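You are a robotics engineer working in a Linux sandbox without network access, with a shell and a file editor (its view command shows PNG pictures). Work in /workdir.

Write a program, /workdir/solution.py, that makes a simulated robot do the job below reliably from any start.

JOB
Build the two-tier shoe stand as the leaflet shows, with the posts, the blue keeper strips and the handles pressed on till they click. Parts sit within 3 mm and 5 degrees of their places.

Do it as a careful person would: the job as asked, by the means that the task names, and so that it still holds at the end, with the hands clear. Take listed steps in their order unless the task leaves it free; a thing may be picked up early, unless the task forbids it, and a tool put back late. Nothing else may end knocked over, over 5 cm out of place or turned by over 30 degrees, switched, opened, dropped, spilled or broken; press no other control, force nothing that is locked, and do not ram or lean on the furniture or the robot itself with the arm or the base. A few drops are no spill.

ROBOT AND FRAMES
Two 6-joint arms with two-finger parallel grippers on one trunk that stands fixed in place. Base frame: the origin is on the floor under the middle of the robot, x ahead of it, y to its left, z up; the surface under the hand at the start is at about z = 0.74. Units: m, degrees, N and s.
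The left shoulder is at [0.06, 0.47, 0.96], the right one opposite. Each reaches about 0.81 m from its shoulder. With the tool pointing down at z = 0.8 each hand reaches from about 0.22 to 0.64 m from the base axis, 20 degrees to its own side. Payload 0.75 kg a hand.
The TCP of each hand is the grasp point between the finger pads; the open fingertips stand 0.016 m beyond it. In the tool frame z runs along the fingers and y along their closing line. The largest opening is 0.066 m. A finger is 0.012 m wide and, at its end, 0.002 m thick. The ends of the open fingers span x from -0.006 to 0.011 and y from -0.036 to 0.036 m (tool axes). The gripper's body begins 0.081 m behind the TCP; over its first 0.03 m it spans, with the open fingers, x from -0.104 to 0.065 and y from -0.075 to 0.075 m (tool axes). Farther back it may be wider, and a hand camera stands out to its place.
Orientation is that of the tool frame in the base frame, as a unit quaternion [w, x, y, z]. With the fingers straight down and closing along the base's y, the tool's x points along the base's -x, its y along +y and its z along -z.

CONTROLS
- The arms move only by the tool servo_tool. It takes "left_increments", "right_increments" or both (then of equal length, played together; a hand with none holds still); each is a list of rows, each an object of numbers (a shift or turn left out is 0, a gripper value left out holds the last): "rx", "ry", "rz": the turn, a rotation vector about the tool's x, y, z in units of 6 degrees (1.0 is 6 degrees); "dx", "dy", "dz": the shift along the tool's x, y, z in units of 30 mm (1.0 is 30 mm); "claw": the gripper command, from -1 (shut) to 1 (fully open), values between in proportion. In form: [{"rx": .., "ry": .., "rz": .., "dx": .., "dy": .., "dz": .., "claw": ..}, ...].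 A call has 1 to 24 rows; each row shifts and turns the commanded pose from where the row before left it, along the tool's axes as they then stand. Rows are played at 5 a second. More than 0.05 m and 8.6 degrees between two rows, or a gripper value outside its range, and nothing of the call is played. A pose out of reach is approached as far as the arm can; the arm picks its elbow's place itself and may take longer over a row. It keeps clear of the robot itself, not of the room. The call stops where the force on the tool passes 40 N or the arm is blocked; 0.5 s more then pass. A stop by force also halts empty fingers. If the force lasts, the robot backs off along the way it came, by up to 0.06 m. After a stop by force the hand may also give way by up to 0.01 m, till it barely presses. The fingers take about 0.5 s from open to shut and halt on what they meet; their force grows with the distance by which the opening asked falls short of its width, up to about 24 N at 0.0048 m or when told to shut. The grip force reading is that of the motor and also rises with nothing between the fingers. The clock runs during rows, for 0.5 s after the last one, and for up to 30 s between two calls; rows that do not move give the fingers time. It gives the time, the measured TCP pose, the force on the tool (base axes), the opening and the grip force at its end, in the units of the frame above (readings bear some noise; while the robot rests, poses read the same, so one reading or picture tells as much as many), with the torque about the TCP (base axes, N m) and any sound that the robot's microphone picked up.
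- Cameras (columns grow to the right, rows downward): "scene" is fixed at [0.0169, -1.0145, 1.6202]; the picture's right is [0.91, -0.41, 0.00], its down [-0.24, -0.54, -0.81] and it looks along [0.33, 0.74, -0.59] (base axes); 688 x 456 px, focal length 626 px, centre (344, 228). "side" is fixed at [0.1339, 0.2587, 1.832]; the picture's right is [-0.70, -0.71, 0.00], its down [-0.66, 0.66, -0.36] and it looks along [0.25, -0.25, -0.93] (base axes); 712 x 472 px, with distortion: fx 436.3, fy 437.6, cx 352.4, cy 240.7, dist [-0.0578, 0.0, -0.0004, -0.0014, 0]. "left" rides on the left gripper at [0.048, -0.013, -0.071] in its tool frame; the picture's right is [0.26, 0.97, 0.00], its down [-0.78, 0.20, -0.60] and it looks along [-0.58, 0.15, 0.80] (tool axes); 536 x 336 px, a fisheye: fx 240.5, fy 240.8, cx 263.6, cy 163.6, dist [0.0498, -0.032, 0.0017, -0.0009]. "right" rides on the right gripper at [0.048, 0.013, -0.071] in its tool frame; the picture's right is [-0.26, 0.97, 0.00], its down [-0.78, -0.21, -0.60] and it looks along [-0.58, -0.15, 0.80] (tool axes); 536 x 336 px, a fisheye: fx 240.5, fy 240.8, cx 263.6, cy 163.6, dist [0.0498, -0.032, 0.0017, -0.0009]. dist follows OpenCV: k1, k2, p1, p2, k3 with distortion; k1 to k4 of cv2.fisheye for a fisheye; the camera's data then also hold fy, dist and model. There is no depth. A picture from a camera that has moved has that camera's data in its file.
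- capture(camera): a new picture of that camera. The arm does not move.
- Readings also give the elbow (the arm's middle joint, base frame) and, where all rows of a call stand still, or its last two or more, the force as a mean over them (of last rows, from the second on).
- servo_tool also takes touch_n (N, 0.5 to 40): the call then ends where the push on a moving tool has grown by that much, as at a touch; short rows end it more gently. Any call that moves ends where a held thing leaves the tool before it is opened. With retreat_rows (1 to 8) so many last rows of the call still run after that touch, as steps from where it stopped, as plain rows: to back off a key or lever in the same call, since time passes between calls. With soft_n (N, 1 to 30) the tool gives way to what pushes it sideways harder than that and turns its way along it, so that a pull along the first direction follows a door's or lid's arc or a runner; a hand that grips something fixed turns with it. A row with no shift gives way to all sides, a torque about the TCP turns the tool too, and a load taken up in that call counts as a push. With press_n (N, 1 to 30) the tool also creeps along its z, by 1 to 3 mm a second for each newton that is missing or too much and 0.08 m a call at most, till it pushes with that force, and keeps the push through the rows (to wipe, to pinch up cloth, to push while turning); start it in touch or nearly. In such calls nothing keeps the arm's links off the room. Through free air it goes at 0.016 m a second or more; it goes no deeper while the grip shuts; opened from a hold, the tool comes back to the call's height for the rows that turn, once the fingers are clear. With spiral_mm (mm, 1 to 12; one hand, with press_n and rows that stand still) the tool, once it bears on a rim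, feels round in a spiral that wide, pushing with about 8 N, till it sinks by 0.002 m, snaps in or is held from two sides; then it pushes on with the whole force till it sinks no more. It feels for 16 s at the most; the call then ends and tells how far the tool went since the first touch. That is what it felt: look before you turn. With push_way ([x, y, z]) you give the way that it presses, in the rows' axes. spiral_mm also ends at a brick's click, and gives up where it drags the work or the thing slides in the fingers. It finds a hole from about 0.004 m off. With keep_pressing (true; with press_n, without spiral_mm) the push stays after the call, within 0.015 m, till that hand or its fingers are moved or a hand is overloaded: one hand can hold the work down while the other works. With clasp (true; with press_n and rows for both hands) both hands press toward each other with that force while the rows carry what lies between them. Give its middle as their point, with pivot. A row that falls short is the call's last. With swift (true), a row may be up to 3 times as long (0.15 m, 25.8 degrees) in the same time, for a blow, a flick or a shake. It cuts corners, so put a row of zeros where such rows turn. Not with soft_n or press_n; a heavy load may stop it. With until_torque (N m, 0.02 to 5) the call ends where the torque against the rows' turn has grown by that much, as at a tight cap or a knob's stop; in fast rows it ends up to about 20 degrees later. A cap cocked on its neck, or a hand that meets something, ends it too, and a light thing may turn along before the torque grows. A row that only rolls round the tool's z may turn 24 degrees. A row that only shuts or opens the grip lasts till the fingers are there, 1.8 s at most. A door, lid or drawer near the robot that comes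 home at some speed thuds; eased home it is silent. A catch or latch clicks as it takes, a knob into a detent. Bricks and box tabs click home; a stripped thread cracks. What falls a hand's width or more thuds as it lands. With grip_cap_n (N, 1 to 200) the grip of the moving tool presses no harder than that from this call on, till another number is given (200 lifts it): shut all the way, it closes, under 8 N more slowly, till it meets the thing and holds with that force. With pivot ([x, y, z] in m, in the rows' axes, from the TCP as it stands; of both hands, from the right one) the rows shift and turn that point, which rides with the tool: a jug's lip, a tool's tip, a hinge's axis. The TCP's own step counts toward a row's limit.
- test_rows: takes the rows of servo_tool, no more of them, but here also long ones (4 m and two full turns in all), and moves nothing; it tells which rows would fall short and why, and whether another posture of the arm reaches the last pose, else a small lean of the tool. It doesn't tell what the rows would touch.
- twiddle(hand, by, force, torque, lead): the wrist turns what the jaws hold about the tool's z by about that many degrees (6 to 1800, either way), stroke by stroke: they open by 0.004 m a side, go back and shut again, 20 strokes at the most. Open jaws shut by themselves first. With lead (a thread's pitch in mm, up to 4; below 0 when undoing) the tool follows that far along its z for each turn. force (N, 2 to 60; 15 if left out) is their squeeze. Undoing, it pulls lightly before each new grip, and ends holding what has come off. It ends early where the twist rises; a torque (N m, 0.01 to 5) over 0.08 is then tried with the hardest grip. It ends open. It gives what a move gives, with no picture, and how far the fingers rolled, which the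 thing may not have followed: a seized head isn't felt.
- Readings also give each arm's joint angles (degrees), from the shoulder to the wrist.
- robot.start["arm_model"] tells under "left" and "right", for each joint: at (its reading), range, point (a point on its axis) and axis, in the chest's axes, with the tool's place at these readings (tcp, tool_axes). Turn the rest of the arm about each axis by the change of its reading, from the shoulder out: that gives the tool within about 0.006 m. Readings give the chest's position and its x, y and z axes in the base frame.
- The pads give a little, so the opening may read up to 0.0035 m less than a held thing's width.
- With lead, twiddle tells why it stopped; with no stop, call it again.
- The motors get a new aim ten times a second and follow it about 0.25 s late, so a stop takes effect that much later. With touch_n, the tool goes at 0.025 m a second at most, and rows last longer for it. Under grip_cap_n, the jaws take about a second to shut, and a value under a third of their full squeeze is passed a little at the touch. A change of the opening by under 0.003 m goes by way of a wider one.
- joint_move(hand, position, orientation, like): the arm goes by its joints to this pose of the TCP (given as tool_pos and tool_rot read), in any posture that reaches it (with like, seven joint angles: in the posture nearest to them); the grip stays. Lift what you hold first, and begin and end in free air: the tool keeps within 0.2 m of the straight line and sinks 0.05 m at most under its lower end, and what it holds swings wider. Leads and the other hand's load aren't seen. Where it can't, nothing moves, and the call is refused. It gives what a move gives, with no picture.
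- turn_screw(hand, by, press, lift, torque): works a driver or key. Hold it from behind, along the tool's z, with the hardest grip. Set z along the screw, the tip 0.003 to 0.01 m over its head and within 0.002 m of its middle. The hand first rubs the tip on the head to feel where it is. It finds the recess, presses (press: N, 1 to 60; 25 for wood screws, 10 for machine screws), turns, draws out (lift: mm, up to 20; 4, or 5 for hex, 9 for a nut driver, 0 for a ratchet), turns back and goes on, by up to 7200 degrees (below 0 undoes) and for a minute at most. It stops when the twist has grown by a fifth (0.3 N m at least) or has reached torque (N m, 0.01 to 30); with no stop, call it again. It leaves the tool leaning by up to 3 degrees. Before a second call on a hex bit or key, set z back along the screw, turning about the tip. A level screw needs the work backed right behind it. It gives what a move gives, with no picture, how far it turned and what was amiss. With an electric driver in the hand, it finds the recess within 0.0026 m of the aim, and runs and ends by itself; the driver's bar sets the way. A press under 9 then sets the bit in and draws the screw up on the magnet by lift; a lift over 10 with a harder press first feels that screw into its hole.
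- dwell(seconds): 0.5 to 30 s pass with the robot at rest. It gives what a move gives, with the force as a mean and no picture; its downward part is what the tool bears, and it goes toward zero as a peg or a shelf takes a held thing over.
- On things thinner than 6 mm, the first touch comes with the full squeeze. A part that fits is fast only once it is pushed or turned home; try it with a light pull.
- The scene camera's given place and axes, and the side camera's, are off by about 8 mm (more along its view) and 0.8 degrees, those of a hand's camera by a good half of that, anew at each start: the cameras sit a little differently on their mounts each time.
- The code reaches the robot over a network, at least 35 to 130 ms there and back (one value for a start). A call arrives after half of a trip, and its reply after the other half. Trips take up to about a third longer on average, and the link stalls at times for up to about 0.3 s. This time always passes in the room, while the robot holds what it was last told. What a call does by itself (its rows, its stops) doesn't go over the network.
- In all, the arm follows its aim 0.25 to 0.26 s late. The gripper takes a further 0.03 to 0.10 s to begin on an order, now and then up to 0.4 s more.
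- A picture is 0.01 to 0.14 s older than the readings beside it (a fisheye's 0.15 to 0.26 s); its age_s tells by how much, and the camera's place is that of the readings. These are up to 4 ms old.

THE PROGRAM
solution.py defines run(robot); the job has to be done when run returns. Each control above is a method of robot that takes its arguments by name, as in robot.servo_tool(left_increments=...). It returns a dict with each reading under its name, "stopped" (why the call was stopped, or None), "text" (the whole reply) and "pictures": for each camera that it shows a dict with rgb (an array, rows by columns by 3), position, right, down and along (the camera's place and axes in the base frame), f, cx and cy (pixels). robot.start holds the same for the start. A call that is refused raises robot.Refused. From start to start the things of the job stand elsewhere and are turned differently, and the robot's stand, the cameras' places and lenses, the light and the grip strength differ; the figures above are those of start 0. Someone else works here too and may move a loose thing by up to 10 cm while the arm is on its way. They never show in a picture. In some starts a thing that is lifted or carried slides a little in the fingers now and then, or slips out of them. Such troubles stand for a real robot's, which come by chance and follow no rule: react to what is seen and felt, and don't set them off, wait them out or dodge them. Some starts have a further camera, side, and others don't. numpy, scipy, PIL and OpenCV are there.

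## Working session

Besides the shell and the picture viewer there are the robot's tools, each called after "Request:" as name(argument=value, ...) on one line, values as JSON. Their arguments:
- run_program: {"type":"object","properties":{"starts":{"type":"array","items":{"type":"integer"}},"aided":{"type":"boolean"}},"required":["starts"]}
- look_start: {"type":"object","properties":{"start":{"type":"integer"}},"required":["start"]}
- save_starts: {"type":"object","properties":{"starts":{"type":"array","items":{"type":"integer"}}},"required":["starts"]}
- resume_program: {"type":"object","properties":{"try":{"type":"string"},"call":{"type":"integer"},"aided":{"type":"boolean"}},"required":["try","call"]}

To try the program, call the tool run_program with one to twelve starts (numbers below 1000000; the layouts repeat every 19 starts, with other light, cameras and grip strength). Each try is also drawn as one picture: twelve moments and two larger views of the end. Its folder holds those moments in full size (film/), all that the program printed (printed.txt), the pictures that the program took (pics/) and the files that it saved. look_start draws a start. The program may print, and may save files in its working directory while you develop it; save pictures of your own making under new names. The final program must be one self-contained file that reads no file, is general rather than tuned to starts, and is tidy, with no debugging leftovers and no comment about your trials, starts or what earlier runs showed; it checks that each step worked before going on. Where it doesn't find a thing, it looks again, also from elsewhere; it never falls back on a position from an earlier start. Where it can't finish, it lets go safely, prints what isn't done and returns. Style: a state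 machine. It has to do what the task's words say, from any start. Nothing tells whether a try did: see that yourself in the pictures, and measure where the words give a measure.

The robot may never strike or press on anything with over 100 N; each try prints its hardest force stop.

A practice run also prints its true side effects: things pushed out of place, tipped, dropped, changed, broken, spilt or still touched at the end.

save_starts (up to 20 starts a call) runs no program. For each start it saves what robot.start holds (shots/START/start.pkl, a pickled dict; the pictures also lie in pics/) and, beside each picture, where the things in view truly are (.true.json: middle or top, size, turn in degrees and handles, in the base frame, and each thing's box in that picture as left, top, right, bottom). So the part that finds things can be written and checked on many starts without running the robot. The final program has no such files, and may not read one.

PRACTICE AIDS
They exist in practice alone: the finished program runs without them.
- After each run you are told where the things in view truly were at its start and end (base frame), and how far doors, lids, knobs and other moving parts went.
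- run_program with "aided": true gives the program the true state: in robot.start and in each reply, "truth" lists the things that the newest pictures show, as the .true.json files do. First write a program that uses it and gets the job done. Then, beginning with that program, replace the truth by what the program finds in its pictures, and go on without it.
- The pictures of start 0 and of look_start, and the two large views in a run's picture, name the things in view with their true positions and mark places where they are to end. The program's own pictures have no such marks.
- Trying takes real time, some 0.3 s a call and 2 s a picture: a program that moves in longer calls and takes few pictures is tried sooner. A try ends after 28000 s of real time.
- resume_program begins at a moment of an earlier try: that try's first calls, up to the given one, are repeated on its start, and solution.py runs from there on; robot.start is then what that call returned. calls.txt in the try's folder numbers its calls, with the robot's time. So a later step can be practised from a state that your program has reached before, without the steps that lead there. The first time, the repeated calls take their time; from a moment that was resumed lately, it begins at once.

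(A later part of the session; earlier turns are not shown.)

```bash
cd /workdir; cat src/j_job.py
```

```text
# ------------------------------------------------------------------- the job

# Tool poses of the left hand (x, y, z, heading, lean, roll) from which the table is surveyed; the last is for resting.
SURVEY_POSES = [(0.36, 0.03, 1.0, -10, 0, 0), (0.43, 0.09, 1.0, 45, 12, -35), (0.41, 0.12, 1.05, 0, 0, 80),
                (0.45, 0.25, 1.02, 0, 0, -15), (0.49, 0.41, 1.02, 0, 0, -85), (0.40, 0.20, 1.03, 55, 35, 0),
                (0.26, 0.2, 1.05, 0, 0, -10), (0.28, 0.42, 1.07, 0, -8, -25)]
GAP = 6 * MM  # between a part and its place, for the last look
TIGHTEST_PICK = 12
MOST_SETBACKS = 8  # for one part


class Job:
    """The state machine: each state is a method that returns the next state."""

    def __init__(self, robot):
        readings = dict(robot.start, sounds=[])
        self.arms = [Arm(robot, side, readings) for side in ("left", "right")]
        self.slots, self.sounds = leaflet_slots(), readings["sounds"]
        self.parts, self.frame, self.site = [], None, None
        self.slot = self.part = self.held = None
        self.stages, self.laid_aside, self.watched_from = [], [], []
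        self.setbacks = self.attempts = 0
        self.aside = 0 * X

    def run(self):
        state = self.survey
        while state:
            trace("STATE", state.__name__)
            try:
                state = state()
            except Setback as setback:
                print(f"Setback: {setback}")
                self.setbacks += 1
                state = self.recover if self.setbacks < MOST_SETBACKS else self.finish

    # ---- helpers

    @property
    def handling(self):
        return HANDLING[self.part.shape]

    def other(self, arm):
        return self.arms[arm is self.arms[0]]

    def stand(self):
        return [slot.part for slot in self.slots if slot.part]

    def loose(self, *shapes):
        return [part for shape in shapes for part in self.parts if part.shape is shape and part not in self.stand()]

    def fallen_in(self, *shapes):
        """The loose parts that lie on the stand or within its frame."""
        return [part for part in self.loose(*shapes) if np.any(
            (abs(apply(inverse(self.frame.T) @ part.T, part.shape.hull)[:, :2]) < mm(HALF_DEPTH, HALF_WIDTH)).all(1))]

    def room(self, awaited=None):
        """The room as it is, or as it will be when it is the turn of the awaited part."""
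        loads, ghosts = [arm.load for arm in self.arms], []
        for slot in self.slots if awaited else ():
            if slot.part is None:
                if slot.shape is awaited.shape:
                    break
                ghosts.append(Part(slot.shape, self.frame.T @ slot.place))
        return Room([part for part in self.parts if part not in loads] + ghosts, self.site)

    def way_to_pick(self, part, room, limit=NEVER):
        cost, stages = cheapest(way for arm in self.arms for way in picking_stages(arm, room, [part], self.frame))
        return stages if cost < limit else None

    def hindrances(self):
        """Loose parts that lie on the stand, or too close to the ones needed now, or where the posts would hem them in."""
        room, needed = self.room(), self.loose(self.slot.shape)
        yield from (part for part in self.fallen_in(*HANDLING) if part not in needed)
        if self.slot.shape is POST:
            yield from (bar for bar in self.loose(BAR) if not self.way_to_pick(bar, self.room(bar), TIGHTEST_PICK))
        if not any(self.way_to_pick(part, room) for part in needed):
            for other in self.loose(HANDLE, BAR, STRIP):
                cleared = Room([part for part in room.parts if part is not other], self.site)
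                if any(self.way_to_pick(part, cleared) for part in needed if part is not other):
                    yield other

    def clearance_of(self, arm):
        """A function that tells how far the arm and its load keep from everything else in given postures."""
        room, other = self.room(), self.other(arm)
        fixed = other.bulk(other.joints())

        def clearance(postures):
            moving = arm.bulk(postures)
            return np.minimum(room.clearance(moving), gaps(moving, fixed) - 5 * MM)
        return clearance

    def travel(self, arm, goal, onward=None):
        """Takes an arm to a posture; the other one makes way if it is near that or the next posture."""
        other = self.other(arm)
        needed = np.array([goal, goal if onward is None else onward])
        crowded = gaps(arm.bulk(needed), other.spheres(other.joints())).min() < 1.5 * MARGIN
        route = None if crowded and not other.load else plan_route(arm, goal, self.clearance_of(arm))
        if route is None and not other.load:
            self.rest(other)
            route = plan_route(arm, goal, self.clearance_of(arm))
        if route is None:
            raise Setback(f"the {arm.side} arm finds no free way")
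        arm.sweep(route, self.clearance_of(arm))

    def rest(self, arm):
        route = plan_route(arm, arm.posture(*SURVEY_POSES[-1]), self.clearance_of(arm))
        if route:
            arm.sweep(route, self.clearance_of(arm))

    def stand_off(self, arm, T):
        if self.other(arm).load:
            return backed(T)
        return stand_offs(arm, self.room(), T[None], self.handling.opening)[0][0]

    def come_before(self, stage):
        self.travel(stage.arm, *stage.arm.model.joints(np.array([self.stand_off(stage.arm, stage.T), stage.T])))

    def observe(self, arms, prior=None, stand=()):
        """Fits the hands, the part and the stand to a new picture from each of these arms."""
        views = [arm.look() for arm in arms]
        if prior is None:
            arm = self.held.arm
            if arm.read("grip_width") < 4 * MM:
                raise Setback(f"the {self.part.shape.name} has slipped out of the hand")
            prior = Prior(self.part, (3, 0.7, 3), (2, 5, 2), views[arms.index(arm)], arm.T @ pose((PAD_X, 0, 8 * MM)))
        priors = [prior, *stand] + [Prior(view, 1, 0.2) for view in views]
        pairs = [(view, known.body) for view in views for known in stand]
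        Fit(pairs, priors, self.parts)
        seek(prior, views, self.parts)
        fit = Fit(pairs + [(view, self.part) for view in views], priors, self.parts, reach=2)
        for arm, view in zip(arms, views):
            arm.trust(view)
        trace("observed", fit, views)
        return fit

    def square_up(self):
        """Puts the fitted parts where the drawing has them on the frame."""
        for slot in self.slots[1:]:
            if slot.part:
                slot.part.T = self.frame.T @ slot.place

    def observe_slot(self, prior=None):
        """Looks at the part and at what is to bear it."""
        self.square_up()
        stand = [Prior(self.frame, (2, 2, 0.05), (0.02, 0.02, 0.6))]
        stand += [Prior(part, 0.4, 0.2, self.frame) for part in landmarks(self.stand()[1:])]
        fit = self.observe(self.arms, prior, stand)
        for part in (self.frame, self.part):
            if fit.support(part)[1] < 0.4:
                raise Setback(f"the {part.shape.name} is not where it was expected")
        trace("pegs", np.round(self.peg_offsets() / MM, 1).tolist())

    def seat(self):
        return self.handling.twin_near(self.slot.seat(self.frame), self.part.T)

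    def peg_offsets(self):
        return apply(self.part.T, self.handling.pegs) - apply(self.seat(), self.handling.pegs)

    def height(self):
        return self.peg_offsets()[:, 2].mean()

    def tool_over_seat(self, height):
        return shifted(self.seat(), height * Z) @ self.held.arm.grasp

    def snapped(self):
        return bool(self.sounds) and self.sounds[-1] != "pop"

    def is_home(self):
        return self.snapped() if self.handling.snaps else self.height() < 1.5 * MM

    def take(self, stage):
        """Goes in on the part from the stand-off and shuts the fingers on it."""
        arm, grasp = stage.arm, self.handling.grasps[stage.grasp]
        goal = self.handling.twin_near(self.part.T, stage.T @ inverse(grasp)) @ grasp
        arm.set_opening(self.handling.opening)
        arm.line(goal)
        trace("reached", np.round(difference(arm.T, goal)[:3] / MM, 1))
        if norm(difference(arm.T, goal)[:3]) > 3.5 * MM:
            arm.line(goal)
            trace("reached", np.round(difference(arm.T, goal)[:3] / MM, 1))
        if np.any(abs((inverse(goal) @ arm.T)[:3, 3]) > mm(8, 4, 5)):
            raise Setback(f"the {arm.side} hand met something on its way to the {self.part.shape.name}")
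        arm.set_opening(0)
        trace("width", arm.opening, np.round(difference(arm.T, goal)[:3] / MM, 1))
        if not -4 * MM < arm.opening - self.handling.widths[stage.grasp] < 2.5 * MM:
            raise Setback(f"the {arm.side} hand did not get hold of the {self.part.shape.name}")
        closing = arm.T[:3, 1]
        self.part.T = shifted(self.part.T, closing * (closing @ difference(arm.T, goal)[:3]))
        arm.hold(self.part)
        self.held = stage

    def let_go(self, arm):
        arm.load = None
        arm.set_opening(min(max(self.handling.opening, arm.opening + 8 * MM), OPEN))
        arm.line(self.stand_off(arm, arm.T))
        arm.set_opening(OPEN)

    def put_down(self, room):
        """Lays the held part on a free patch of the table that the hand can reach in that room."""
        arm = self.held.arm
        places, gap = self.site.resting_places(self.part.shape, room.parts)
        if not len(places):
            raise Setback("the table has no free patch")
        extra = 4 * ramp(gap, 40 * MM, 10 * MM) + 5 * norm(difference(places, self.part.T) * np.repeat([1, 0.1], 3))
        likely = np.argsort(extra)[:1500]
        poses = places[likely, None] @ self.handling.twins @ arm.grasp
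        costs = grasp_costs(arm, room, poses, self.handling.opening, LIFT) + extra[likely, None]
        if costs.min() == NEVER:
            raise Setback("no free patch of the table is in reach")
        goal = poses[np.unravel_index(costs.argmin(), costs.shape)]
        trace("put down", round(costs.min(), 1), np.round(difference(goal, arm.T), 2))
        self.travel(arm, *arm.model.joints(np.array([shifted(goal, LIFT * Z), goal])))
        arm.lower(goal, 5 * MM)
        self.held = None
        self.let_go(arm)

    # ---- states

    def survey(self):
        """Looks over the table from many poses, calibrates the arms on the frame and finds the parts."""
        all_views = []
        self.arms[1].sweep([self.arms[1].posture(*SURVEY_POSES[-1])])
        for arm in self.arms:
            all_views.append([])
            for place in SURVEY_POSES:
                arm.sweep([arm.posture(*place)])
                all_views[-1].append(arm.look())
            arm.learn_camera(all_views[-1])
        result = calibrate([arm.model for arm in self.arms], all_views)
        if result is None:
            raise Setback("the base frame was not found")
        models, self.frame = result
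        for arm, model, views in zip(self.arms, models, all_views):
            arm.model = model
            for view in views:
                view.T = model.camera(view.joints)
        self.slots[0].part = self.frame
        survey = Survey(sum(all_views, []), [self.frame])
        for shape in (STRIP, POST, HANDLE, BAR, ROD):
            survey.find_resting(shape, sum(slot.shape is shape for slot in self.slots), RESTS[shape][:1])
        self.parts = survey.known
        self.site = Site(self.frame, self.parts, survey.level("wood", 10 * MM) > 0.3)
        return self.choose

    def choose(self):
        """Takes the leaflet's next slot."""
        slot = next((slot for slot in self.slots if slot.part is None), None)
        if slot is None:
            return self.finish
        if slot is not self.slot:
            self.slot, self.setbacks, self.attempts, self.watched_from = slot, 0, 0, []
        trace("SLOT", slot.name)
        if self.held and self.part.shape is not slot.shape:
            return self.set_aside
        return self.plan if self.held else self.clear_the_way

    def clear_the_way(self):
        """Takes up a part that lies badly, to lay it elsewhere."""
        for part in self.hindrances():
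            self.stages = self.way_to_pick(part, self.room())
            if self.stages and self.laid_aside.count(part) < 2:
                return self.pick
        return self.plan

    def plan(self):
        """Plans how a part gets to the slot."""
        slot, room, whim = self.slot, self.room(), max(self.setbacks - 1, 0)
        loose = [part for part in self.fallen_in(slot.shape) if self.way_to_pick(part, room)] or self.loose(slot.shape)
        if not loose:
            raise Setback(f"no loose {slot.shape.name} is in sight")
        if self.held:
            beginnings = {arm: [(0 if (arm, k) == (self.held.arm, self.held.grasp) else NEVER, [self.held])
                                for k in range(len(self.handling.grasps))] for arm in self.arms}
        else:
            beginnings = {arm: picking_stages(arm, room, loose, self.frame, whim) for arm in self.arms}
        self.stages = plan_transfer(self.arms, room, slot.shape, beginnings, slot.seat(self.frame), whim)
        if self.stages is None:
            raise Setback(f"no {slot.shape.name} can be brought to its place")
        trace("stages", self.stages)
        return self.onward if self.held else self.pick

    def pick(self):
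        """Looks at the part once more from close by, grips it and lifts it."""
        stage = self.stages[0]
        self.part = part = stage.part
        self.come_before(stage)
        fit = self.observe([stage.arm], Prior(part, (3, 3, 0.7), (1, 0.7, 2), axes=level_axes(part)))
        if fit.support(part)[1] < (0.4 if part.shape is POST else 0.55):
            raise Setback(f"the {part.shape.name} has been moved")
        self.take(stage)
        stage.arm.line(shifted(stage.arm.T, LIFT * Z))
        return self.onward

    def onward(self):
        self.stages.pop(0)
        return self.hand_over if len(self.stages) > 1 else self.carry if self.stages else self.set_aside

    def set_aside(self):
        self.put_down(self.room(self.part))
        self.laid_aside.append(self.part)
        return self.choose

    def hand_over(self):
        giving, taking = self.stages.pop(0), self.stages[0]
        self.travel(giving.arm, giving.arm.model.joints(giving.T))
        self.come_before(taking)
        if self.observe(self.arms).support(self.part)[1] < 0.45:
            raise Setback(f"the {self.part.shape.name} is not in the hand as expected")
        self.take(taking)
        self.let_go(giving.arm)
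        self.rest(giving.arm)
        return self.onward

    def carry(self):
        """Brings the part over its place."""
        stage, arm = self.stages[0], self.held.arm
        goal = self.handling.twin_near(self.slot.seat(self.frame), stage.T @ inverse(arm.grasp)) @ arm.grasp
        self.travel(arm, *arm.model.joints(np.array([shifted(goal, (self.handling.travel + HOVER) * Z), goal])))
        return self.watch

    def watch(self):
        """Takes the other hand to where its camera sees best how the part goes in."""
        arm, watcher = self.held.arm, self.other(self.held.arm)
        goal, clearance = self.seat() @ arm.grasp, self.clearance_of(watcher)
        ahead = [arm.bulk(q) for q in arm.model.joints(np.array([goal, backed(goal), shifted(goal, STAND_OFF * Z)]))]

        def spare(q):
            return np.min([clearance(q)] + [gaps(watcher.bulk(q), bulk) for bulk in ahead], axis=0)
        viewpoint = plan_viewpoint(watcher, arm, self.seat(), self.stand(), spare, self.watched_from[-3:])
        if viewpoint is not None:
            self.watched_from.append(watcher.model.camera(viewpoint)[:3, 3])
            if norm(viewpoint - watcher.joints()) > 1 * DEG:
                self.travel(watcher, viewpoint)
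        return self.align

    def align(self):
        """Measures how the part sits in the hand and brings it just over its place."""
        self.observe_slot()
        self.held.arm.line(self.tool_over_seat(self.handling.travel + GAP))
        self.aside = 0 * X
        return self.insert

    def insert(self):
        """Lowers the part until its pegs have entered."""
        arm, entry = self.held.arm, max(self.handling.travel - 11 * MM, 0)
        self.sounds.clear()
        self.observe_slot()
        goal = shifted(self.tool_over_seat(entry), self.aside)
        arm.lower(goal)
        trace("lowered", np.round(self.peg_offsets().mean(0) / MM, 1), arm.read("contact_force"))
        if self.height() > entry + 3 * MM:
            arm.press(goal, 3)
            trace("pressed", 3, np.round(self.peg_offsets().mean(0) / MM, 1), arm.read("contact_force"))
        return self.press if self.snapped() or self.height() < entry + 3 * MM else self.withdraw

    def press(self):
        """Pushes the part home, harder and harder if it is to click."""
        arm, goal = self.held.arm, self.tool_over_seat(0)
        if self.height() > 3 * MM:
            arm.lower(goal, 4 * MM)
        for newtons in (5, 10, 16) if self.handling.snaps else (2, 5, 9):
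            if not self.is_home():
                arm.press(goal, newtons)
                trace("pressed", newtons, np.round(self.peg_offsets().mean(0) / MM, 1), arm.read("contact_force"))
        return self.release if self.is_home() else self.withdraw

    def withdraw(self):
        """Lifts a part that did not go in, to try again a little aside or to watch it from elsewhere."""
        offset = self.peg_offsets().mean(0)
        self.held.arm.line(self.tool_over_seat(self.handling.travel + 2 * GAP))
        self.attempts += 1
        if self.attempts % 6 == 0:
            raise Setback(f"the {self.slot.name} does not go in")
        if self.snapped():
            return self.press
        spiral = 0.3 * MM * min(self.attempts, 6) * turn(Z * 2.4 * self.attempts) @ X
        self.aside = 0.5 * (self.aside - offset) * (1, 1, 0) + spiral
        return self.insert if self.attempts % 3 else self.watch

    def release(self):
        """Lets go, and checks that the part sits in its place."""
        arm, self.held = self.held.arm, None
        self.let_go(arm)
        self.part.T = self.seat()
        self.observe_slot(Prior(self.part, 2, 1, self.frame))
        offsets = self.peg_offsets()
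        if norm(offsets.mean(0)) > 3 * MM or self.handling.snaps and not self.snapped():
            raise Setback(f"the {self.slot.name} does not sit fast in its place")
        self.slot.part = self.part
        self.square_up()
        return self.choose

    def recover(self):
        """Frees the hands from whatever went wrong."""
        if self.held and self.held.arm.read("grip_width") < 4 * MM:
            self.held = None
        for arm in self.arms:
            if arm.opening < OPEN and not (self.held and arm is self.held.arm):
                self.let_go(arm)
        if self.held and norm(self.peg_offsets().mean(0)) < self.handling.travel + 2 * GAP:
            self.held.arm.line(shifted(self.held.arm.T, (self.handling.travel + HOVER - self.height()) * Z))
        return self.look_again if self.frame else self.survey

    def look_again(self):
        """Looks from ever new places, first where the trouble was, until the frame and all parts are accounted for."""
        points = TABLE_GRID[::10, ::10][IN_REACH[::10, ::10]]
        interest = 0.1 + np.exp(-(norm((points - (self.part or self.frame).T[:3, 3])[:, :2]) / 0.2) ** 2)
        views = []
        for _ in range(3):
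            for _ in range(5):
                eyes = [view.T[:3, 3] for view in views]
                lookouts = {arm: plan_lookout(arm, points, interest, eyes, self.clearance_of(arm))
                            for arm in self.arms if not arm.load}
                arm = max(lookouts, key=lambda arm: lookouts[arm][0])
                with contextlib.suppress(Setback):
                    self.travel(arm, lookouts[arm][1])
                    views.append(arm.look())
                    interest *= 1 - 0.3 * sight_of(arm, views[-1].T, points)
            if views and self.take_stock(views):
                break
        return self.choose

    def take_stock(self, views):
        """Refits the parts that the views show, searches for the missing ones, and tells whether all are known."""
        def gone(part):
            trial, others = Part(part.shape, part.T), [other for other in self.parts if other is not part]
            verdict = refit(trial, views, others, *STRAY_DOUBT if part is self.part else RESTING_DOUBT)
            if verdict.there:
                part.T = trial.T
            return not verdict.there if part is self.part else verdict.gone

        def missing(shape):
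            return sum(slot.shape is shape for slot in self.slots) - sum(part.shape is shape for part in survey.known)

        if gone(self.frame):
            found = Survey(views).find_resting(FRAME, 1, RESTS[FRAME])
            if not found:
                return False
            self.frame.T = max(found[0].T @ HALF_TURNS, key=lambda T: T[0, 0])
        self.frame.T = flat_pose(*self.frame.T[:2, 3], yaw_of(self.frame.T))
        self.square_up()
        loads = [arm.load for arm in self.arms]
        lost = [part for part in self.loose(*HANDLING) if part not in loads and gone(part)]
        survey = Survey(views, [part for part in self.parts if part not in lost])
        for shape in filter(missing, HANDLING):
            survey.find(shape, missing(shape), survey.strays(shape), STRAY_DOUBT)
        for shape in filter(missing, HANDLING):
            survey.find_resting(shape, missing(shape), RESTS[shape])
        self.parts = survey.known
        trace("known", len(self.parts))
        return len(self.parts) == len(self.slots)

    def finish(self):
        """Puts down what is still held, takes the hands away and reports."""
        if self.held:
            with contextlib.suppress(Setback):
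                self.put_down(self.room())
        for arm in self.arms if self.site else ():
            with contextlib.suppress(Setback):
                if arm.load:
                    arm.lower(shifted(arm.T, -self.room().clearance(arm.bulk(arm.joints())) * Z))
                if arm.opening < OPEN:
                    self.let_go(arm)
                self.rest(arm)
        missing = [slot.name for slot in self.slots if slot.part is None]
        print("Not done: " + ", ".join(missing) if missing else "The shoe stand is built.")


def run(robot):
    Job(robot).run()
```

```bash
cd /workdir; cat dev/trace.py dev/tail.py dev/mock.py dev/tstock.py dev/tsurvey.py dev/rejob.py dev/cases.py dev/env.py dev/replay.py dev/ed.py
```

```text
# ======== development tracing
_TR = open('trace.txt', 'w'); _OBS = [0]
def _overlay(view, edges):
    im = cv2.resize(np.clip(view.rgb * 210, 0, 255).astype(np.uint8), None, fx=2, fy=2, interpolation=cv2.INTER_CUBIC)
    for e in edges:
        if e.view is not view: continue
        P = (view.project(apply(e.part.T, e.point)) + .5) * 2 - .5
        for p, f, m, pol in zip(P, e.found, e.misses(), e.polarity):
            c = ((0, 255, 0) if pol else (0, 255, 255)) if f and abs(m) < 1 else ((255, 0, 0) if pol else (255, 150, 0))
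            cv2.circle(im, (int(round(p[0] * 16)), int(round(p[1] * 16))), 10, c, -1, cv2.LINE_AA, 4)
    return im
def trace(*a):
    px = globals().get('PROXY')
    t = next((l[2]['time_s'] for l in px.log[::-1] if 'time_s' in l[2]), 0) if px else 0
    if a[0] == 'observed':
        fit, views = a[1:]; _OBS[0] += 1
        cv2.imwrite('o%03d.jpg' % _OBS[0], np.hstack([_overlay(v, fit.edges) for v in views])[..., ::-1], [cv2.IMWRITE_JPEG_QUALITY, 80])
        a = ('obs', _OBS[0], *['%s %s' % (b.shape.name.split()[-1], ','.join('%d:%.2f' % fit.support(b, v) for v in views)) for b in fit.bodies if isinstance(b, Part)])
        a += tuple('| %s %s' % ('view' if isinstance(p.body, View) else p.body.shape.name.split()[-1], ' '.join('%.1f' % x for x in difference(p.body.T, p.rest if p.carrier is None else p.carrier.T @ p.rest) / np.repeat([MM, DEG], 3))) for p in fit.priors)
    if a[0] == 'stages':
        h = HANDLING[JOB.slot.shape]
        a = ('stages', *['%s(%.0f,%.0f l%.0f%s)' % (s.arm.side[0], *apply(h.grasps[s.grasp], (PAD_X, 0, .007))[::2] / MM, np.degrees(np.arccos(-s.T[2, 2])), 'v' if s.T[2, 0] < 0 else '^') for s in a[1]])
    if a[0] == 'STATE' and px and JOB.frame:
        NOTES.append((len(px.log), a[1], _snapshot(JOB)))
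    print('%4d %4.0f' % (len(px.log) - 1 if px else 0, t), *a, file=_TR, flush=True)
def _snapshot(j):
    ix = lambda p: j.parts.index(p) if p in j.parts else None
    return dict(parts=[(p.shape.name, p.T.copy()) for p in j.parts], site=j.site and j.site.T, slots=[(s.name, ix(s.part)) for s in j.slots], part=ix(j.part), slot=j.slot and j.slot.name,
        stages=[(s.arm.side, s.T, s.grasp) for s in j.stages or []],
        arms=[dict(model={k: v.copy() for k, v in vars(a.model).items()}, aim=a.aim.copy(), way=a.way.copy(), opening=a.opening, colour=a.table_colour, load=ix(a.load), grasp=a.grasp) for a in j.arms])
_job_init = Job.__init__
def _init(self, robot):
    global JOB
    JOB = self; _job_init(self, robot)
Job.__init__ = _init


# ======== development harness (not part of the final program)
import pickle as _pk, signal as _sg, time as _tm, traceback as _tb
_real_run = run
NOTES = []
class _Proxy:
    def __init__(s, r):
        s._r = r; s.start = r.start; s.Refused = r.Refused; s.t0 = _tm.time()
        s.log = [('start', {}, s._strip(r.start), 0)]
    def _strip(s, rep):
        rep = dict(rep)
        if rep.get('pictures'): rep['pictures'] = {c: {k: v for k, v in p.items() if k != 'rgb'} for c, p in rep['pictures'].items()}
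        return rep
    def __getattr__(s, name):
        f = getattr(s._r, name)
        def call(**kw):
            try: rep = f(**kw)
            except s.Refused as e:
                s.log.append((name, kw, {'refused': str(e)}, _tm.time() - s.t0)); raise
            s.log.append((name, kw, s._strip(rep), _tm.time() - s.t0))
            return rep
        return call
class _Watchdog(BaseException): pass
def _bark(*a): raise _Watchdog()
def run(robot):
    global PROXY
    PROXY = p = _Proxy(robot)
    _sg.signal(_sg.SIGALRM, _bark); _sg.alarm(globals().get('LIMIT', 900))
    try: _real_run(p)
    except _Watchdog: print('WATCHDOG', _tb.format_exc()[-500:])
    except Exception: print('CRASH', _tb.format_exc()[-900:])
    finally:
        _sg.alarm(0); _pk.dump((p.log, NOTES), open('log.pkl', 'wb')); print('real %.0f s, cpu %.0f s' % (_tm.time() - p.t0, _tm.process_time()))
"""Kinematic dry run with perfect vision: python3 dev/mock.py world..."""
import sys,pickle,glob,os,time,io
for f in sorted(glob.glob('/workdir/src/*.py')): exec(compile(open(f).read(),f,'exec'))
os.makedirs('/tmp/m'+sys.argv[1],exist_ok=True);os.chdir('/tmp/m'+sys.argv[1]);exec(open('/workdir/dev/trace.py').read())
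_,SN=pickle.load(open('/workdir/runs/008_start22/log.pkl','rb'))
class R:
    Refused=KeyError
    def __init__(s,st):
        s.start=pickle.load(open(f'/workdir/shots/{st}/start.pkl','rb'));s.rd=dict(s.start);s.T={};s.n=0;s.calls=0
        for sd in ('left','right'): s.T[sd]=pose(s.rd[sd+'_tool_pos'],Rotation.from_quat(np.roll(s.rd[sd+'_tool_rot'],-1)).as_matrix())
    def rep(s):
        s.calls+=1
        for sd,sg in (('left',1),('right',-1)):
            T=s.T[sd];q=backward(np.array([.06,.47*sg,.96]),T)
            if (q<JOINT_LOW-6*DEG).any() or (q>JOINT_HIGH+6*DEG).any(): print('range',sd,np.round(q/DEG))
            s.rd.update({sd+'_tool_pos':T[:3,3].tolist(),sd+'_tool_rot':np.roll(Rotation.from_matrix(T[:3,:3]).as_quat(),1).tolist(),sd+'_joint angles':np.insert(q/DEG*np.where([1,0,0,1,0,1],-sg,1),2,0).tolist()})
        return {**s.rd,'stopped':None,'text':'heard: snap'}
    def servo_tool(s,**k):
        for sd in s.T:
            for r in k.get(sd+'_increments',[]):
                d=np.array([r.get('d'+c,0) for c in 'xyz'])*.03;w=np.array([r.get('r'+c,0) for c in 'xyz'])*6*DEG
                assert norm(d)<.05 and norm(w)<8.6*DEG;s.T[sd]=s.T[sd]@pose(d,turn(w));s.n+=1
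                if 'claw' in r: s.rd[sd+'_grip_width']=(r['claw']+1)/2*OPEN or WIDTH[0]
        return s.rep()
    def joint_move(s,hand,position,orientation):
        s.T[hand]=pose(position,Rotation.from_quat(np.roll(orientation,-1)).as_matrix());return s.rep()
    def dwell(s,seconds): return s.rep()
    def capture(s,camera): return s.start
def joint_lag(q,way): return np.zeros(6)
WIDTH=[0];_take=Job.take
def take(self,stage): WIDTH[0]=self.handling.widths[stage.grasp];_take(self,stage);WIDTH[0]=0
Job.take=take
class F:
    def support(s,*a): return 999,1.
Job.observe=lambda *a,**k:F()
def survey(self):
    SH={s.name:s for s in RESTS};self.parts=[Part(SH[n],T) for n,T in WORLD];self.frame=self.slots[0].part=[p for p in self.parts if p.shape is FRAME][0];self.site=Site(self.frame,self.parts,cKDTree([p.T[:2,3] for p in self.parts if p.shape is POST]).query(TABLE_GRID[...,:2])[0]<.04)
    for a in self.arms:
        a.learn_camera([View(n[2]) for n in SN if n[0]==a.side]);a.sweep([a.posture(*SURVEY_POSES[-1])])
    return self.choose
Job.survey=survey
Job.look_again=lambda s:s.finish
_plan=Job.plan
def plan(self):
    try: r=_plan(self)
    except Setback: why(self);raise
    if self.slots.index(self.slot)<int(os.environ.get('FROM',0)):
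        p=self.stages[0].part;p.T=self.slot.seat(self.frame);self.slot.part=p;return self.choose
    return r
Job.plan=plan
def why(j):
    h=HANDLING[j.slot.shape];room=j.room()
    for p in j.loose(j.slot.shape)+[Part(j.slot.shape,j.slot.seat(j.frame))]:
      for arm in j.arms:
        out=[]
        for G in h.all_grasps.reshape(-1,4,4):
            T=p.T@G;r=[]
            for P,o in ((T,h.opening),(shifted(T,LIFT*Z),h.opening),(shifted(T,STAND_OFF*Z),OPEN),(backed(T),OPEN)):
                q=arm.model.joints(P)
                if not within_range(q): r.append((-99,0));continue
                d=room.clearances(arm.spheres(q,o));k=d.argmin();r.append((round(d[k]/MM),int(k)))
            out.append((min(r[0][0],r[1][0],max(r[2][0],r[3][0])),f"x{apply(G,(PAD_X,0,.007))[0]/MM:.0f} l{np.degrees(np.arcsin(G[0,2])):.0f}{'v' if T[2,0]<0 else '^'}",r))
        print(arm.side,np.round((inverse(j.frame.T)@p.T)[:3,3]/MM),[o for o in sorted(out)[::-1][:2] if o[0]>-99])
_route=plan_route
def plan_route(arm,goal,clearance):
    r=_route(arm,goal,clearance)
    if r is None:
        e=np.array([arm.joints(),goal]);print('no route',arm.side,np.round(e/DEG).tolist(),np.round(clearance(e)/MM,1),np.round(apply(inverse(JOB.frame.T),arm.model.tool(e)[:,:3,3])/MM).tolist())
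        for T in arm.model.tool(e):
            q=arm.model.joints(np.array([shifted(T,Z*k) for k in np.arange(0,.27,.02)]));print('  up',np.round(clearance(q)/MM),JOB.room().clearances(arm.bulk(q)).argmin(1),within_range(q)*1)
    return r
for st in sys.argv[1:]:
    WORLD=pickle.load(open(f'/workdir/dev/world{st}.pkl','rb'))[1];t0=time.time()
    r=R(0);run(r);print(st,'rows',r.n,'calls',r.calls,'cpu %.0f'%(time.time()-t0),flush=True)
exec(open('/workdir/dev/rejob.py').read())
tiles=[]
for run in RUNS(sys.argv[1]):
    path,log,notes=load(run)
    for k,n in enumerate(notes):
        if n[1]!='look_again' or (len(sys.argv)>2 and not any(abs(n[0]-int(a))<6 for a in sys.argv[2:])): continue
        j=job_at(path,log,n);end=notes[k+1][0] if k+1<len(notes) else len(log);t=time.time()
        views=[view_at(path,log,n[2],i) for i in range(n[0],end) if log[i][0]=='capture'][:int(os.environ.get('N',99))];L=[];trace=lambda*a:L.append(a);old=list(j.parts)
        ok=j.take_stock(views);new=[p for p in j.parts if p not in old]
        print(run,n[0],len(views),ok,len(j.parts),[(p.shape.name,np.round(p.T[:3,3]/MM).tolist(),np.round(p.T[2,:3],2).tolist()) for p in new],'%.0fs'%(time.time()-t),flush=True)
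        if os.environ.get('V'):
            for a in L:
                if a[0]!='stock' or .01<a[4]<.7 or any(b[0]=='score' for b in L[:[id(x) for x in L].index(id(a))]): print('   ',*a)
        for p in new or ([j.part] if os.environ.get('V') else []):
            for v in best_views(views,p,3):
                e=Edges(v,p,j.parts)
                if len(e.point): e.search(np.full(len(e.point),2))
                tiles.append(overlay(v,[e] if len(e.point) else [],1))
if tiles:
    tiles+=[tiles[0]*0]*(-len(tiles)%3);cv2.imwrite('/workdir/v/m.png',np.vstack([np.hstack(tiles[i:i+3]) for i in range(0,len(tiles),3)])[...,::-1])
exec(open('/workdir/dev/rejob.py').read())
for run in RUNS(sys.argv[1]):
    path,log,notes=load(run);s=notes[0][2];t=time.time()
    views=[view_at(path,log,s,i) for i in range(3,notes[0][0]) if log[i][0]=='capture'];L=[]
    trace=lambda*a:L.append(a)
    sv=Survey(views,[Part(FRAME,s['parts'][0][1])]);out=[]
    for shape,n in((STRIP,4),(POST,4),(HANDLE,2),(BAR,2),(ROD,8))[int(os.environ.get('FIRST',0)):]:
        L.clear();f=sv.find_resting(shape,n+int(os.environ.get('MORE',0)),RESTS[shape][:1]);c=[a for a in L if a[0]=='candidate'];sc=[a[1] for a in L if a[0]=='score']
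        old=[T[:3,3] for nm,T in s['parts'] if nm==shape.name]
        d=[norm(np.array(old)-p.T[:3,3]).min()/MM for p in f]
        if os.environ.get('V'):
            tr=np.array([t['centre'] for t in truth(int(run[4:])) if 'rod' in t['name'] and 'rack' not in t['name']]);print([np.round((p.T[:3,3]-tr[norm(tr-p.T[:3,3]).argmin()])/MM).astype(int).tolist() for p in f])
        sh=[a[3][0][2] for a in c]
        out.append('%s %d/%d sc%.2f sh%.2f d%.0f'%(shape.name[-4:],len(f),len(c),sc[min(n,len(sc))-1],min(sh[:n]),max(d))+(' next '+' '.join('%.2f:%.2f'%x for x in sorted(zip(sc[n:],sh[n:]),key=lambda x:-x[1])[:1]) if len(sh)>n else '')+(' alt%.2f'%max(a[3][1][0]/a[3][0][0] for a in c[:n]) if len(c[0][3])>1 else ''))
    print(run,' | '.join(out),'%.0fs'%(time.time()-t),flush=True)
exec(open('/workdir/dev/replay.py').read())
class RA(FA):
    """arm that replays recorded pictures"""
    def joints(s): return Q(reading(s.log,s.at[0]),s.side)
    def _note(s,r):
        if s.load: s.load.T=s.T@inverse(s.grasp)
    def read(s,name): return np.array(reading(s.log,s.at[0])[s.side+'_'+name])
    @property
    def robot(s): return s
    def capture(s,camera):
        i=next(k for k in range(s.at[0]+1,len(s.log)) if s.log[k][0]=='capture');s.at[0]=i
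        sd,p=picture(s.path,s.log,i);assert sd==camera;return {'pictures':{sd:p}}
def job_at(path,log,note):
    s=note[2];j=Job.__new__(Job);j.parts=[Part(SHAPES[n],T.copy()) for n,T in s['parts']];j.frame=j.parts[0];j.slots=leaflet_slots()
    for sl,(n,k) in zip(j.slots,s['slots']): sl.part=None if k is None else j.parts[k]
    j.slot=next((sl for sl in j.slots if sl.name==s['slot']),None);j.part=None if s['part'] is None else j.parts[s['part']];at=[note[0]-1]
    j.arms=[RA(sd,a,j.parts) for sd,a in zip(('left','right'),s['arms'])]
    for a,d in zip(j.arms,s['arms']): a.path,a.log,a.at,a.table_colour=path,log,at,d['colour']
    j.stages=[Stage(j.arms[sd=='right'],T,g) for sd,T,g in s['stages']]
    j.held=next((Stage(a,a.T,j.stages[0].grasp if j.stages else 0) for a in j.arms if a.load),None)
    j.site=Site.__new__(Site);j.site.T=s['site'];j.sounds=[]
    return j
RUNS=lambda pre:[p.split('/')[-1].replace('start','') for p in sorted(glob.glob('/workdir/runs/%s*'%pre.replace('_','_start')))]
# collects recorded observations -> /tmp/cases.pkl (run, note index, state, slot)
exec(open('/workdir/dev/rejob.py').read())
class Got(Exception): pass
def replay(run,k,before=None,cache={}):
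    if run not in cache: cache.clear();cache[run]=load(run)
    path,log,notes=cache[run];n=notes[k];j=job_at(path,log,n);got=[]
    globals()['trace']=lambda*a: got.append(a) if a[0]=='observed' else None
    if n[1]=='pick':
        st=j.stages[0];st.part=min([p for sh in HANDLING for p in j.loose(sh)],key=lambda p:norm(apply(p.T,p.shape.skin)-st.T[:3,3]).min());j.part=st.part
    if n[1]=='release': j.let_go=lambda a:setattr(a,'load',None)
    j.come_before=j.travel=lambda*a:None
    def stop(*a,**k): raise Got()
    j.take=stop
    for a in j.arms: a.line=a.lower=stop
    if before: before(j)
    ok=True
    try: getattr(j,n[1])()
    except Got: pass
    except Setback: ok=False
    return j,got[-1][1],got[-1][2],ok
def cases(pre,states):
    for run in RUNS(pre):
        notes=load(run)[2];seen=set()
        for k,n in enumerate(notes):
            if n[1] in states and (n[1],n[2]['slot']) not in seen: seen.add((n[1],n[2]['slot']));yield run,k,n[1],n[2]['slot']
import sys,pickle,time,json,glob,os
sys.path.insert(0,'/workdir/dev')
from mont import mont
from plot import plot
CENTRE_SHIFT=0
for f in sorted(glob.glob('/workdir/src/*.py'))+['/workdir/dev/pshapes.py']: exec(compile(open(f).read(),f,'exec'))
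np.set_printoptions(linewidth=200,suppress=True,precision=3)
def overlay(view,edges,scale=2):
    im=cv2.resize(np.clip(view.raw*1.3,0,255).astype(np.uint8),None,fx=scale,fy=scale,interpolation=cv2.INTER_CUBIC)
    for e in edges:
        if e.view is not view: continue
        P=(view.project(apply(e.part.T,e.point))+.5)*scale-.5;m=e.misses()
        for p,f,mm,pol in zip(P,e.found,m,e.polarity):
            c=((0,255,0) if pol else (0,255,255)) if f and abs(mm)<1 else ((255,0,0) if pol else (255,150,0))
            cv2.circle(im,(int(round(p[0]*16)),int(round(p[1]*16))),12,c,-1,cv2.LINE_AA,4)
    return im
def Q(r,side):
    sg=1 if side=='right' else -1;sh=np.array([.06,-.47*sg,.96])
    q=np.array(r[side+'_joint angles'])[[0,1,3,4,5,6]]*[sg,1,1,sg,1,sg]*DEG
    w,x,y,z=r[side+'_tool_rot'];T=pose(r[side+'_tool_pos'],Rotation.from_quat([x,y,z,w]).as_matrix())
    J=jacobian(q);d=difference(T,forward(sh,q)[0]);W=np.array([1/1e-4]*3+[1/(.05*DEG)]*3)
    return q+np.linalg.lstsq(np.vstack([J*W[:,None],np.eye(6)/(.04*DEG)]),np.r_[d*W,np.zeros(6)],rcond=None)[0]
def truth(st): return json.load(open(f'/workdir/shots/{st%19}/pics/000_scene.true.json'))['things']
def trace(*a): print(*a)
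exec(open('/workdir/dev/env.py').read())
def load(run):
    path='/workdir/runs/%s_start%s'%tuple(run.split('_'));log,notes=pickle.load(open(path+'/log.pkl','rb'));return path,log,notes
def picture(path,log,i):
    sd=log[i][1]['camera'];p=dict(log[i][2]['pictures'][sd]);p['rgb']=cv2.imread(sorted([f for f in glob.glob(path+'/pics/*.png') if '/000_' not in f],key=lambda f:int(f.split('/')[-1].split('_')[0]))[sum(l[0]=='capture' for l in log[:i])])[...,::-1];return sd,p
SHAPES={s.name:s for s in RESTS}
def snap_at(notes,i): return [n for n in notes if isinstance(n[0],int) and n[0]<=i][-1]
def model_of(a):
    m=ArmModel(a['model']['shoulder'],a['model']['stated_mount']);vars(m).update(a['model']);return m
def view_at(path,log,snap,i):
    sd,p=picture(path,log,i);a=snap['arms'][sd=='right'];m=model_of(a);m.foot=m.calibrated_foot
    v=View(p,a['colour'],Q(next(l[2] for l in log[i::-1] if sd+'_joint angles' in l[2]),sd));v.T=m.camera(v.joints);return v
class FA(Arm):
    def __init__(s,side,a=None,parts=None):
        s.side=side;s.sign=1 if side=='left' else -1;s.shoulder=np.array([.06,.47*s.sign,.96]);s.model=model_of(a) if a else ArmModel(s.shoulder,pose());s.opening=a['opening'] if a else OPEN
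        s.load=parts[a['load']] if a and a['load'] is not None else None;s.grasp=a and a['grasp']
def reading(log,i): return next(l[2] for l in log[i::-1] if 'left_joint angles' in l[2])
class F:
    def __init__(s,name):
        import glob;s.p=glob.glob('/workdir/src/'+name+'_*.py')[0] if '.' not in name else '/workdir/'+name;s.s=open(s.p).read()
    def sub(s,a,b):
        assert s.s.count(a)==1,(s.s.count(a),a);s.s=s.s.replace(a,b)
    def between(s,a,b,new):
        i=s.s.index(a);j=s.s.index(b,i);s.s=s.s[:i]+new+s.s[j:]
    def __enter__(s): return s
    def __exit__(s,t,*a):
        if t is None: open(s.p,'w').write(s.s)
```

View /workdir/v/m.png

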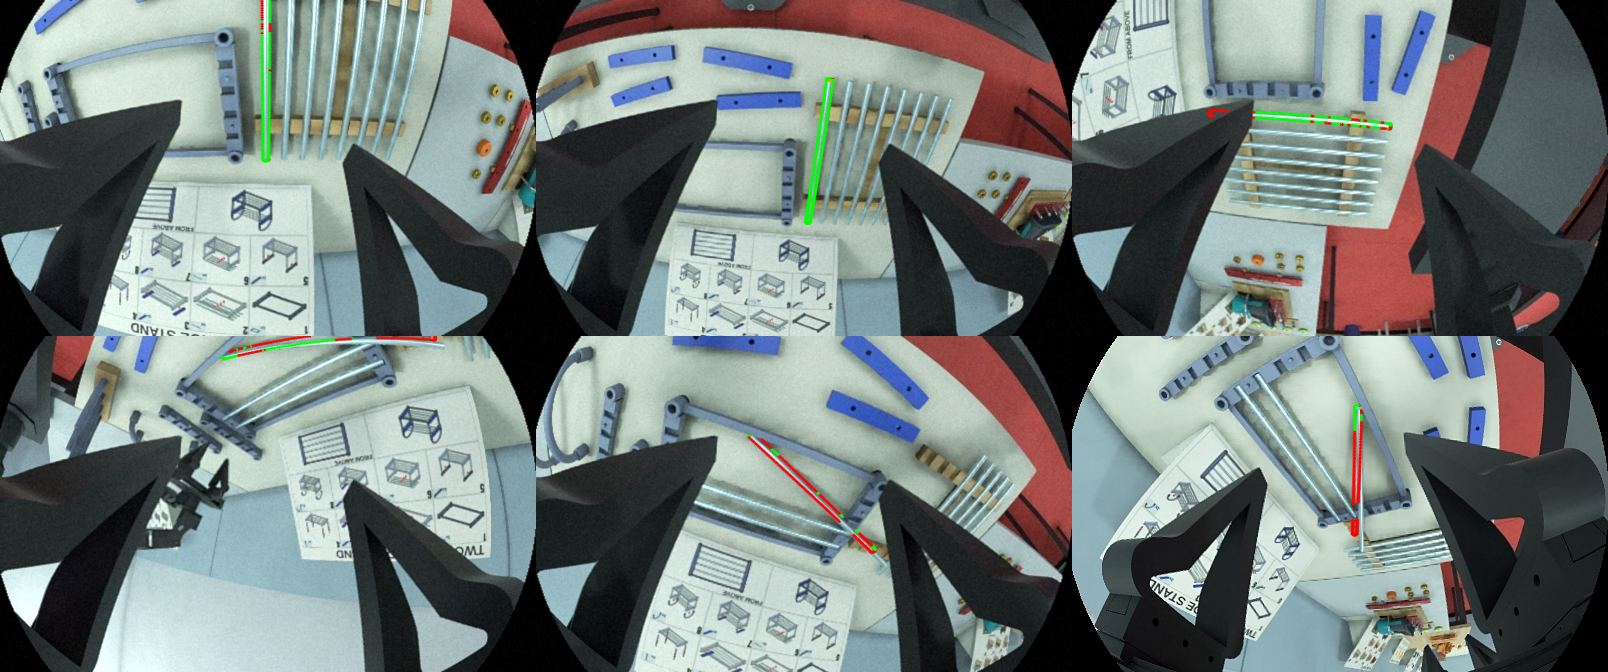

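```bash
cd /workdir; export OMP_NUM_THREADS=1 OPENBLAS_NUM_THREADS=1; time V=1 python3 dev/tstock.py 010_75 62 136; cat runs/010_start75/printed.txt | head -30
```

```text
010_75 63 5 True 21 [('rod', [473.0, 251.0, 757.0], [-0.0, -0.0, 1.0])] 28s
    stock rod [462. 247. 800.] 381 0.46 159
    stock post [ 316. -268.  746.] 64 0.64 44
    stock post [ 324. -323.  746.] 41 0.56 25
    score 0.52
    stock rod [ 748. -239.  914.] 20 0.1 -72
    score 0.52
    stock rod [ 750. -365.  928.] 0 0.0 -89
    score 0.52
    stock rod [ 740. -311.  931.] 9 0.06 -83
    score 0.52
    stock rod [ 728. -205.  904.] 29 0.19 -22
    score 0.51
    stock rod [ 741. -325.  921.] 10 0.07 -78
    score 0.6
    stock rod [473. 251. 757.] 833 0.89 601
    known 21
010_75 137 5 True 21 [('rod', [520.0, 147.0, 746.0], [-0.0, 0.0, 1.0])] 27s
    stock rod [505.  82. 858.] 244 0.34 17
    stock post [ 314. -268.  746.] 5 0.4 -11
    score 0.76
    stock rod [ 663. -278.  898.] 98 0.28 -82
    score 0.75
    stock rod [ 661. -258.  916.] 71 0.17 -128
    score 0.75
    stock rod [ 715. -255.  883.] 124 0.24 -42
    score 0.75
    stock rod [ 693. -284.  897.] 48 0.13 -128
    score 0.75
    stock rod [ 744. -264.  858.] 166 0.29 -27
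    score 0.41
    stock rod [ 525. -700.  757.] 2 0.05 -41
    score 0.33
    stock rod [497. 101. 757.] 429 0.54 160
    score 0.33
    stock rod [ 528. -701.  745.] 0 0.0 -51
    score 0.31
    stock rod [477.  52. 757.] 428 0.52 159
    score 0.28
    stock rod [520. 147. 746.] 462 0.66 208
    known 21
Setback: the left arm was stopped: stopped in row 7 (left hand): the held thing left the tool; the commanded pose is now the measured one
Setback: the left arm was stopped: stopped in row 18 (left hand): the held thing left the tool; the commanded pose is now the measured one
Setback: the lower rod 3 does not go in
Setback: the lower rod 3 does not go in
Setback: the lower rod 3 does not go in
Setback: the lower rod 3 does not go in
Setback: the lower rod 3 does not go in
Not done: lower rod 3, lower rod 4, lower right keeper strip, lower left keeper strip, far left post, far right post, near left post, near right post, left side bar, right side bar, upper rod 1, upper rod 2, upper rod 3, upper rod 4, upper right keeper strip, upper left keeper strip, left handle, right handle
real 831 s, cpu 53 s
real	0m56.838s
user	0m55.087s
sys	0m2.899s
```

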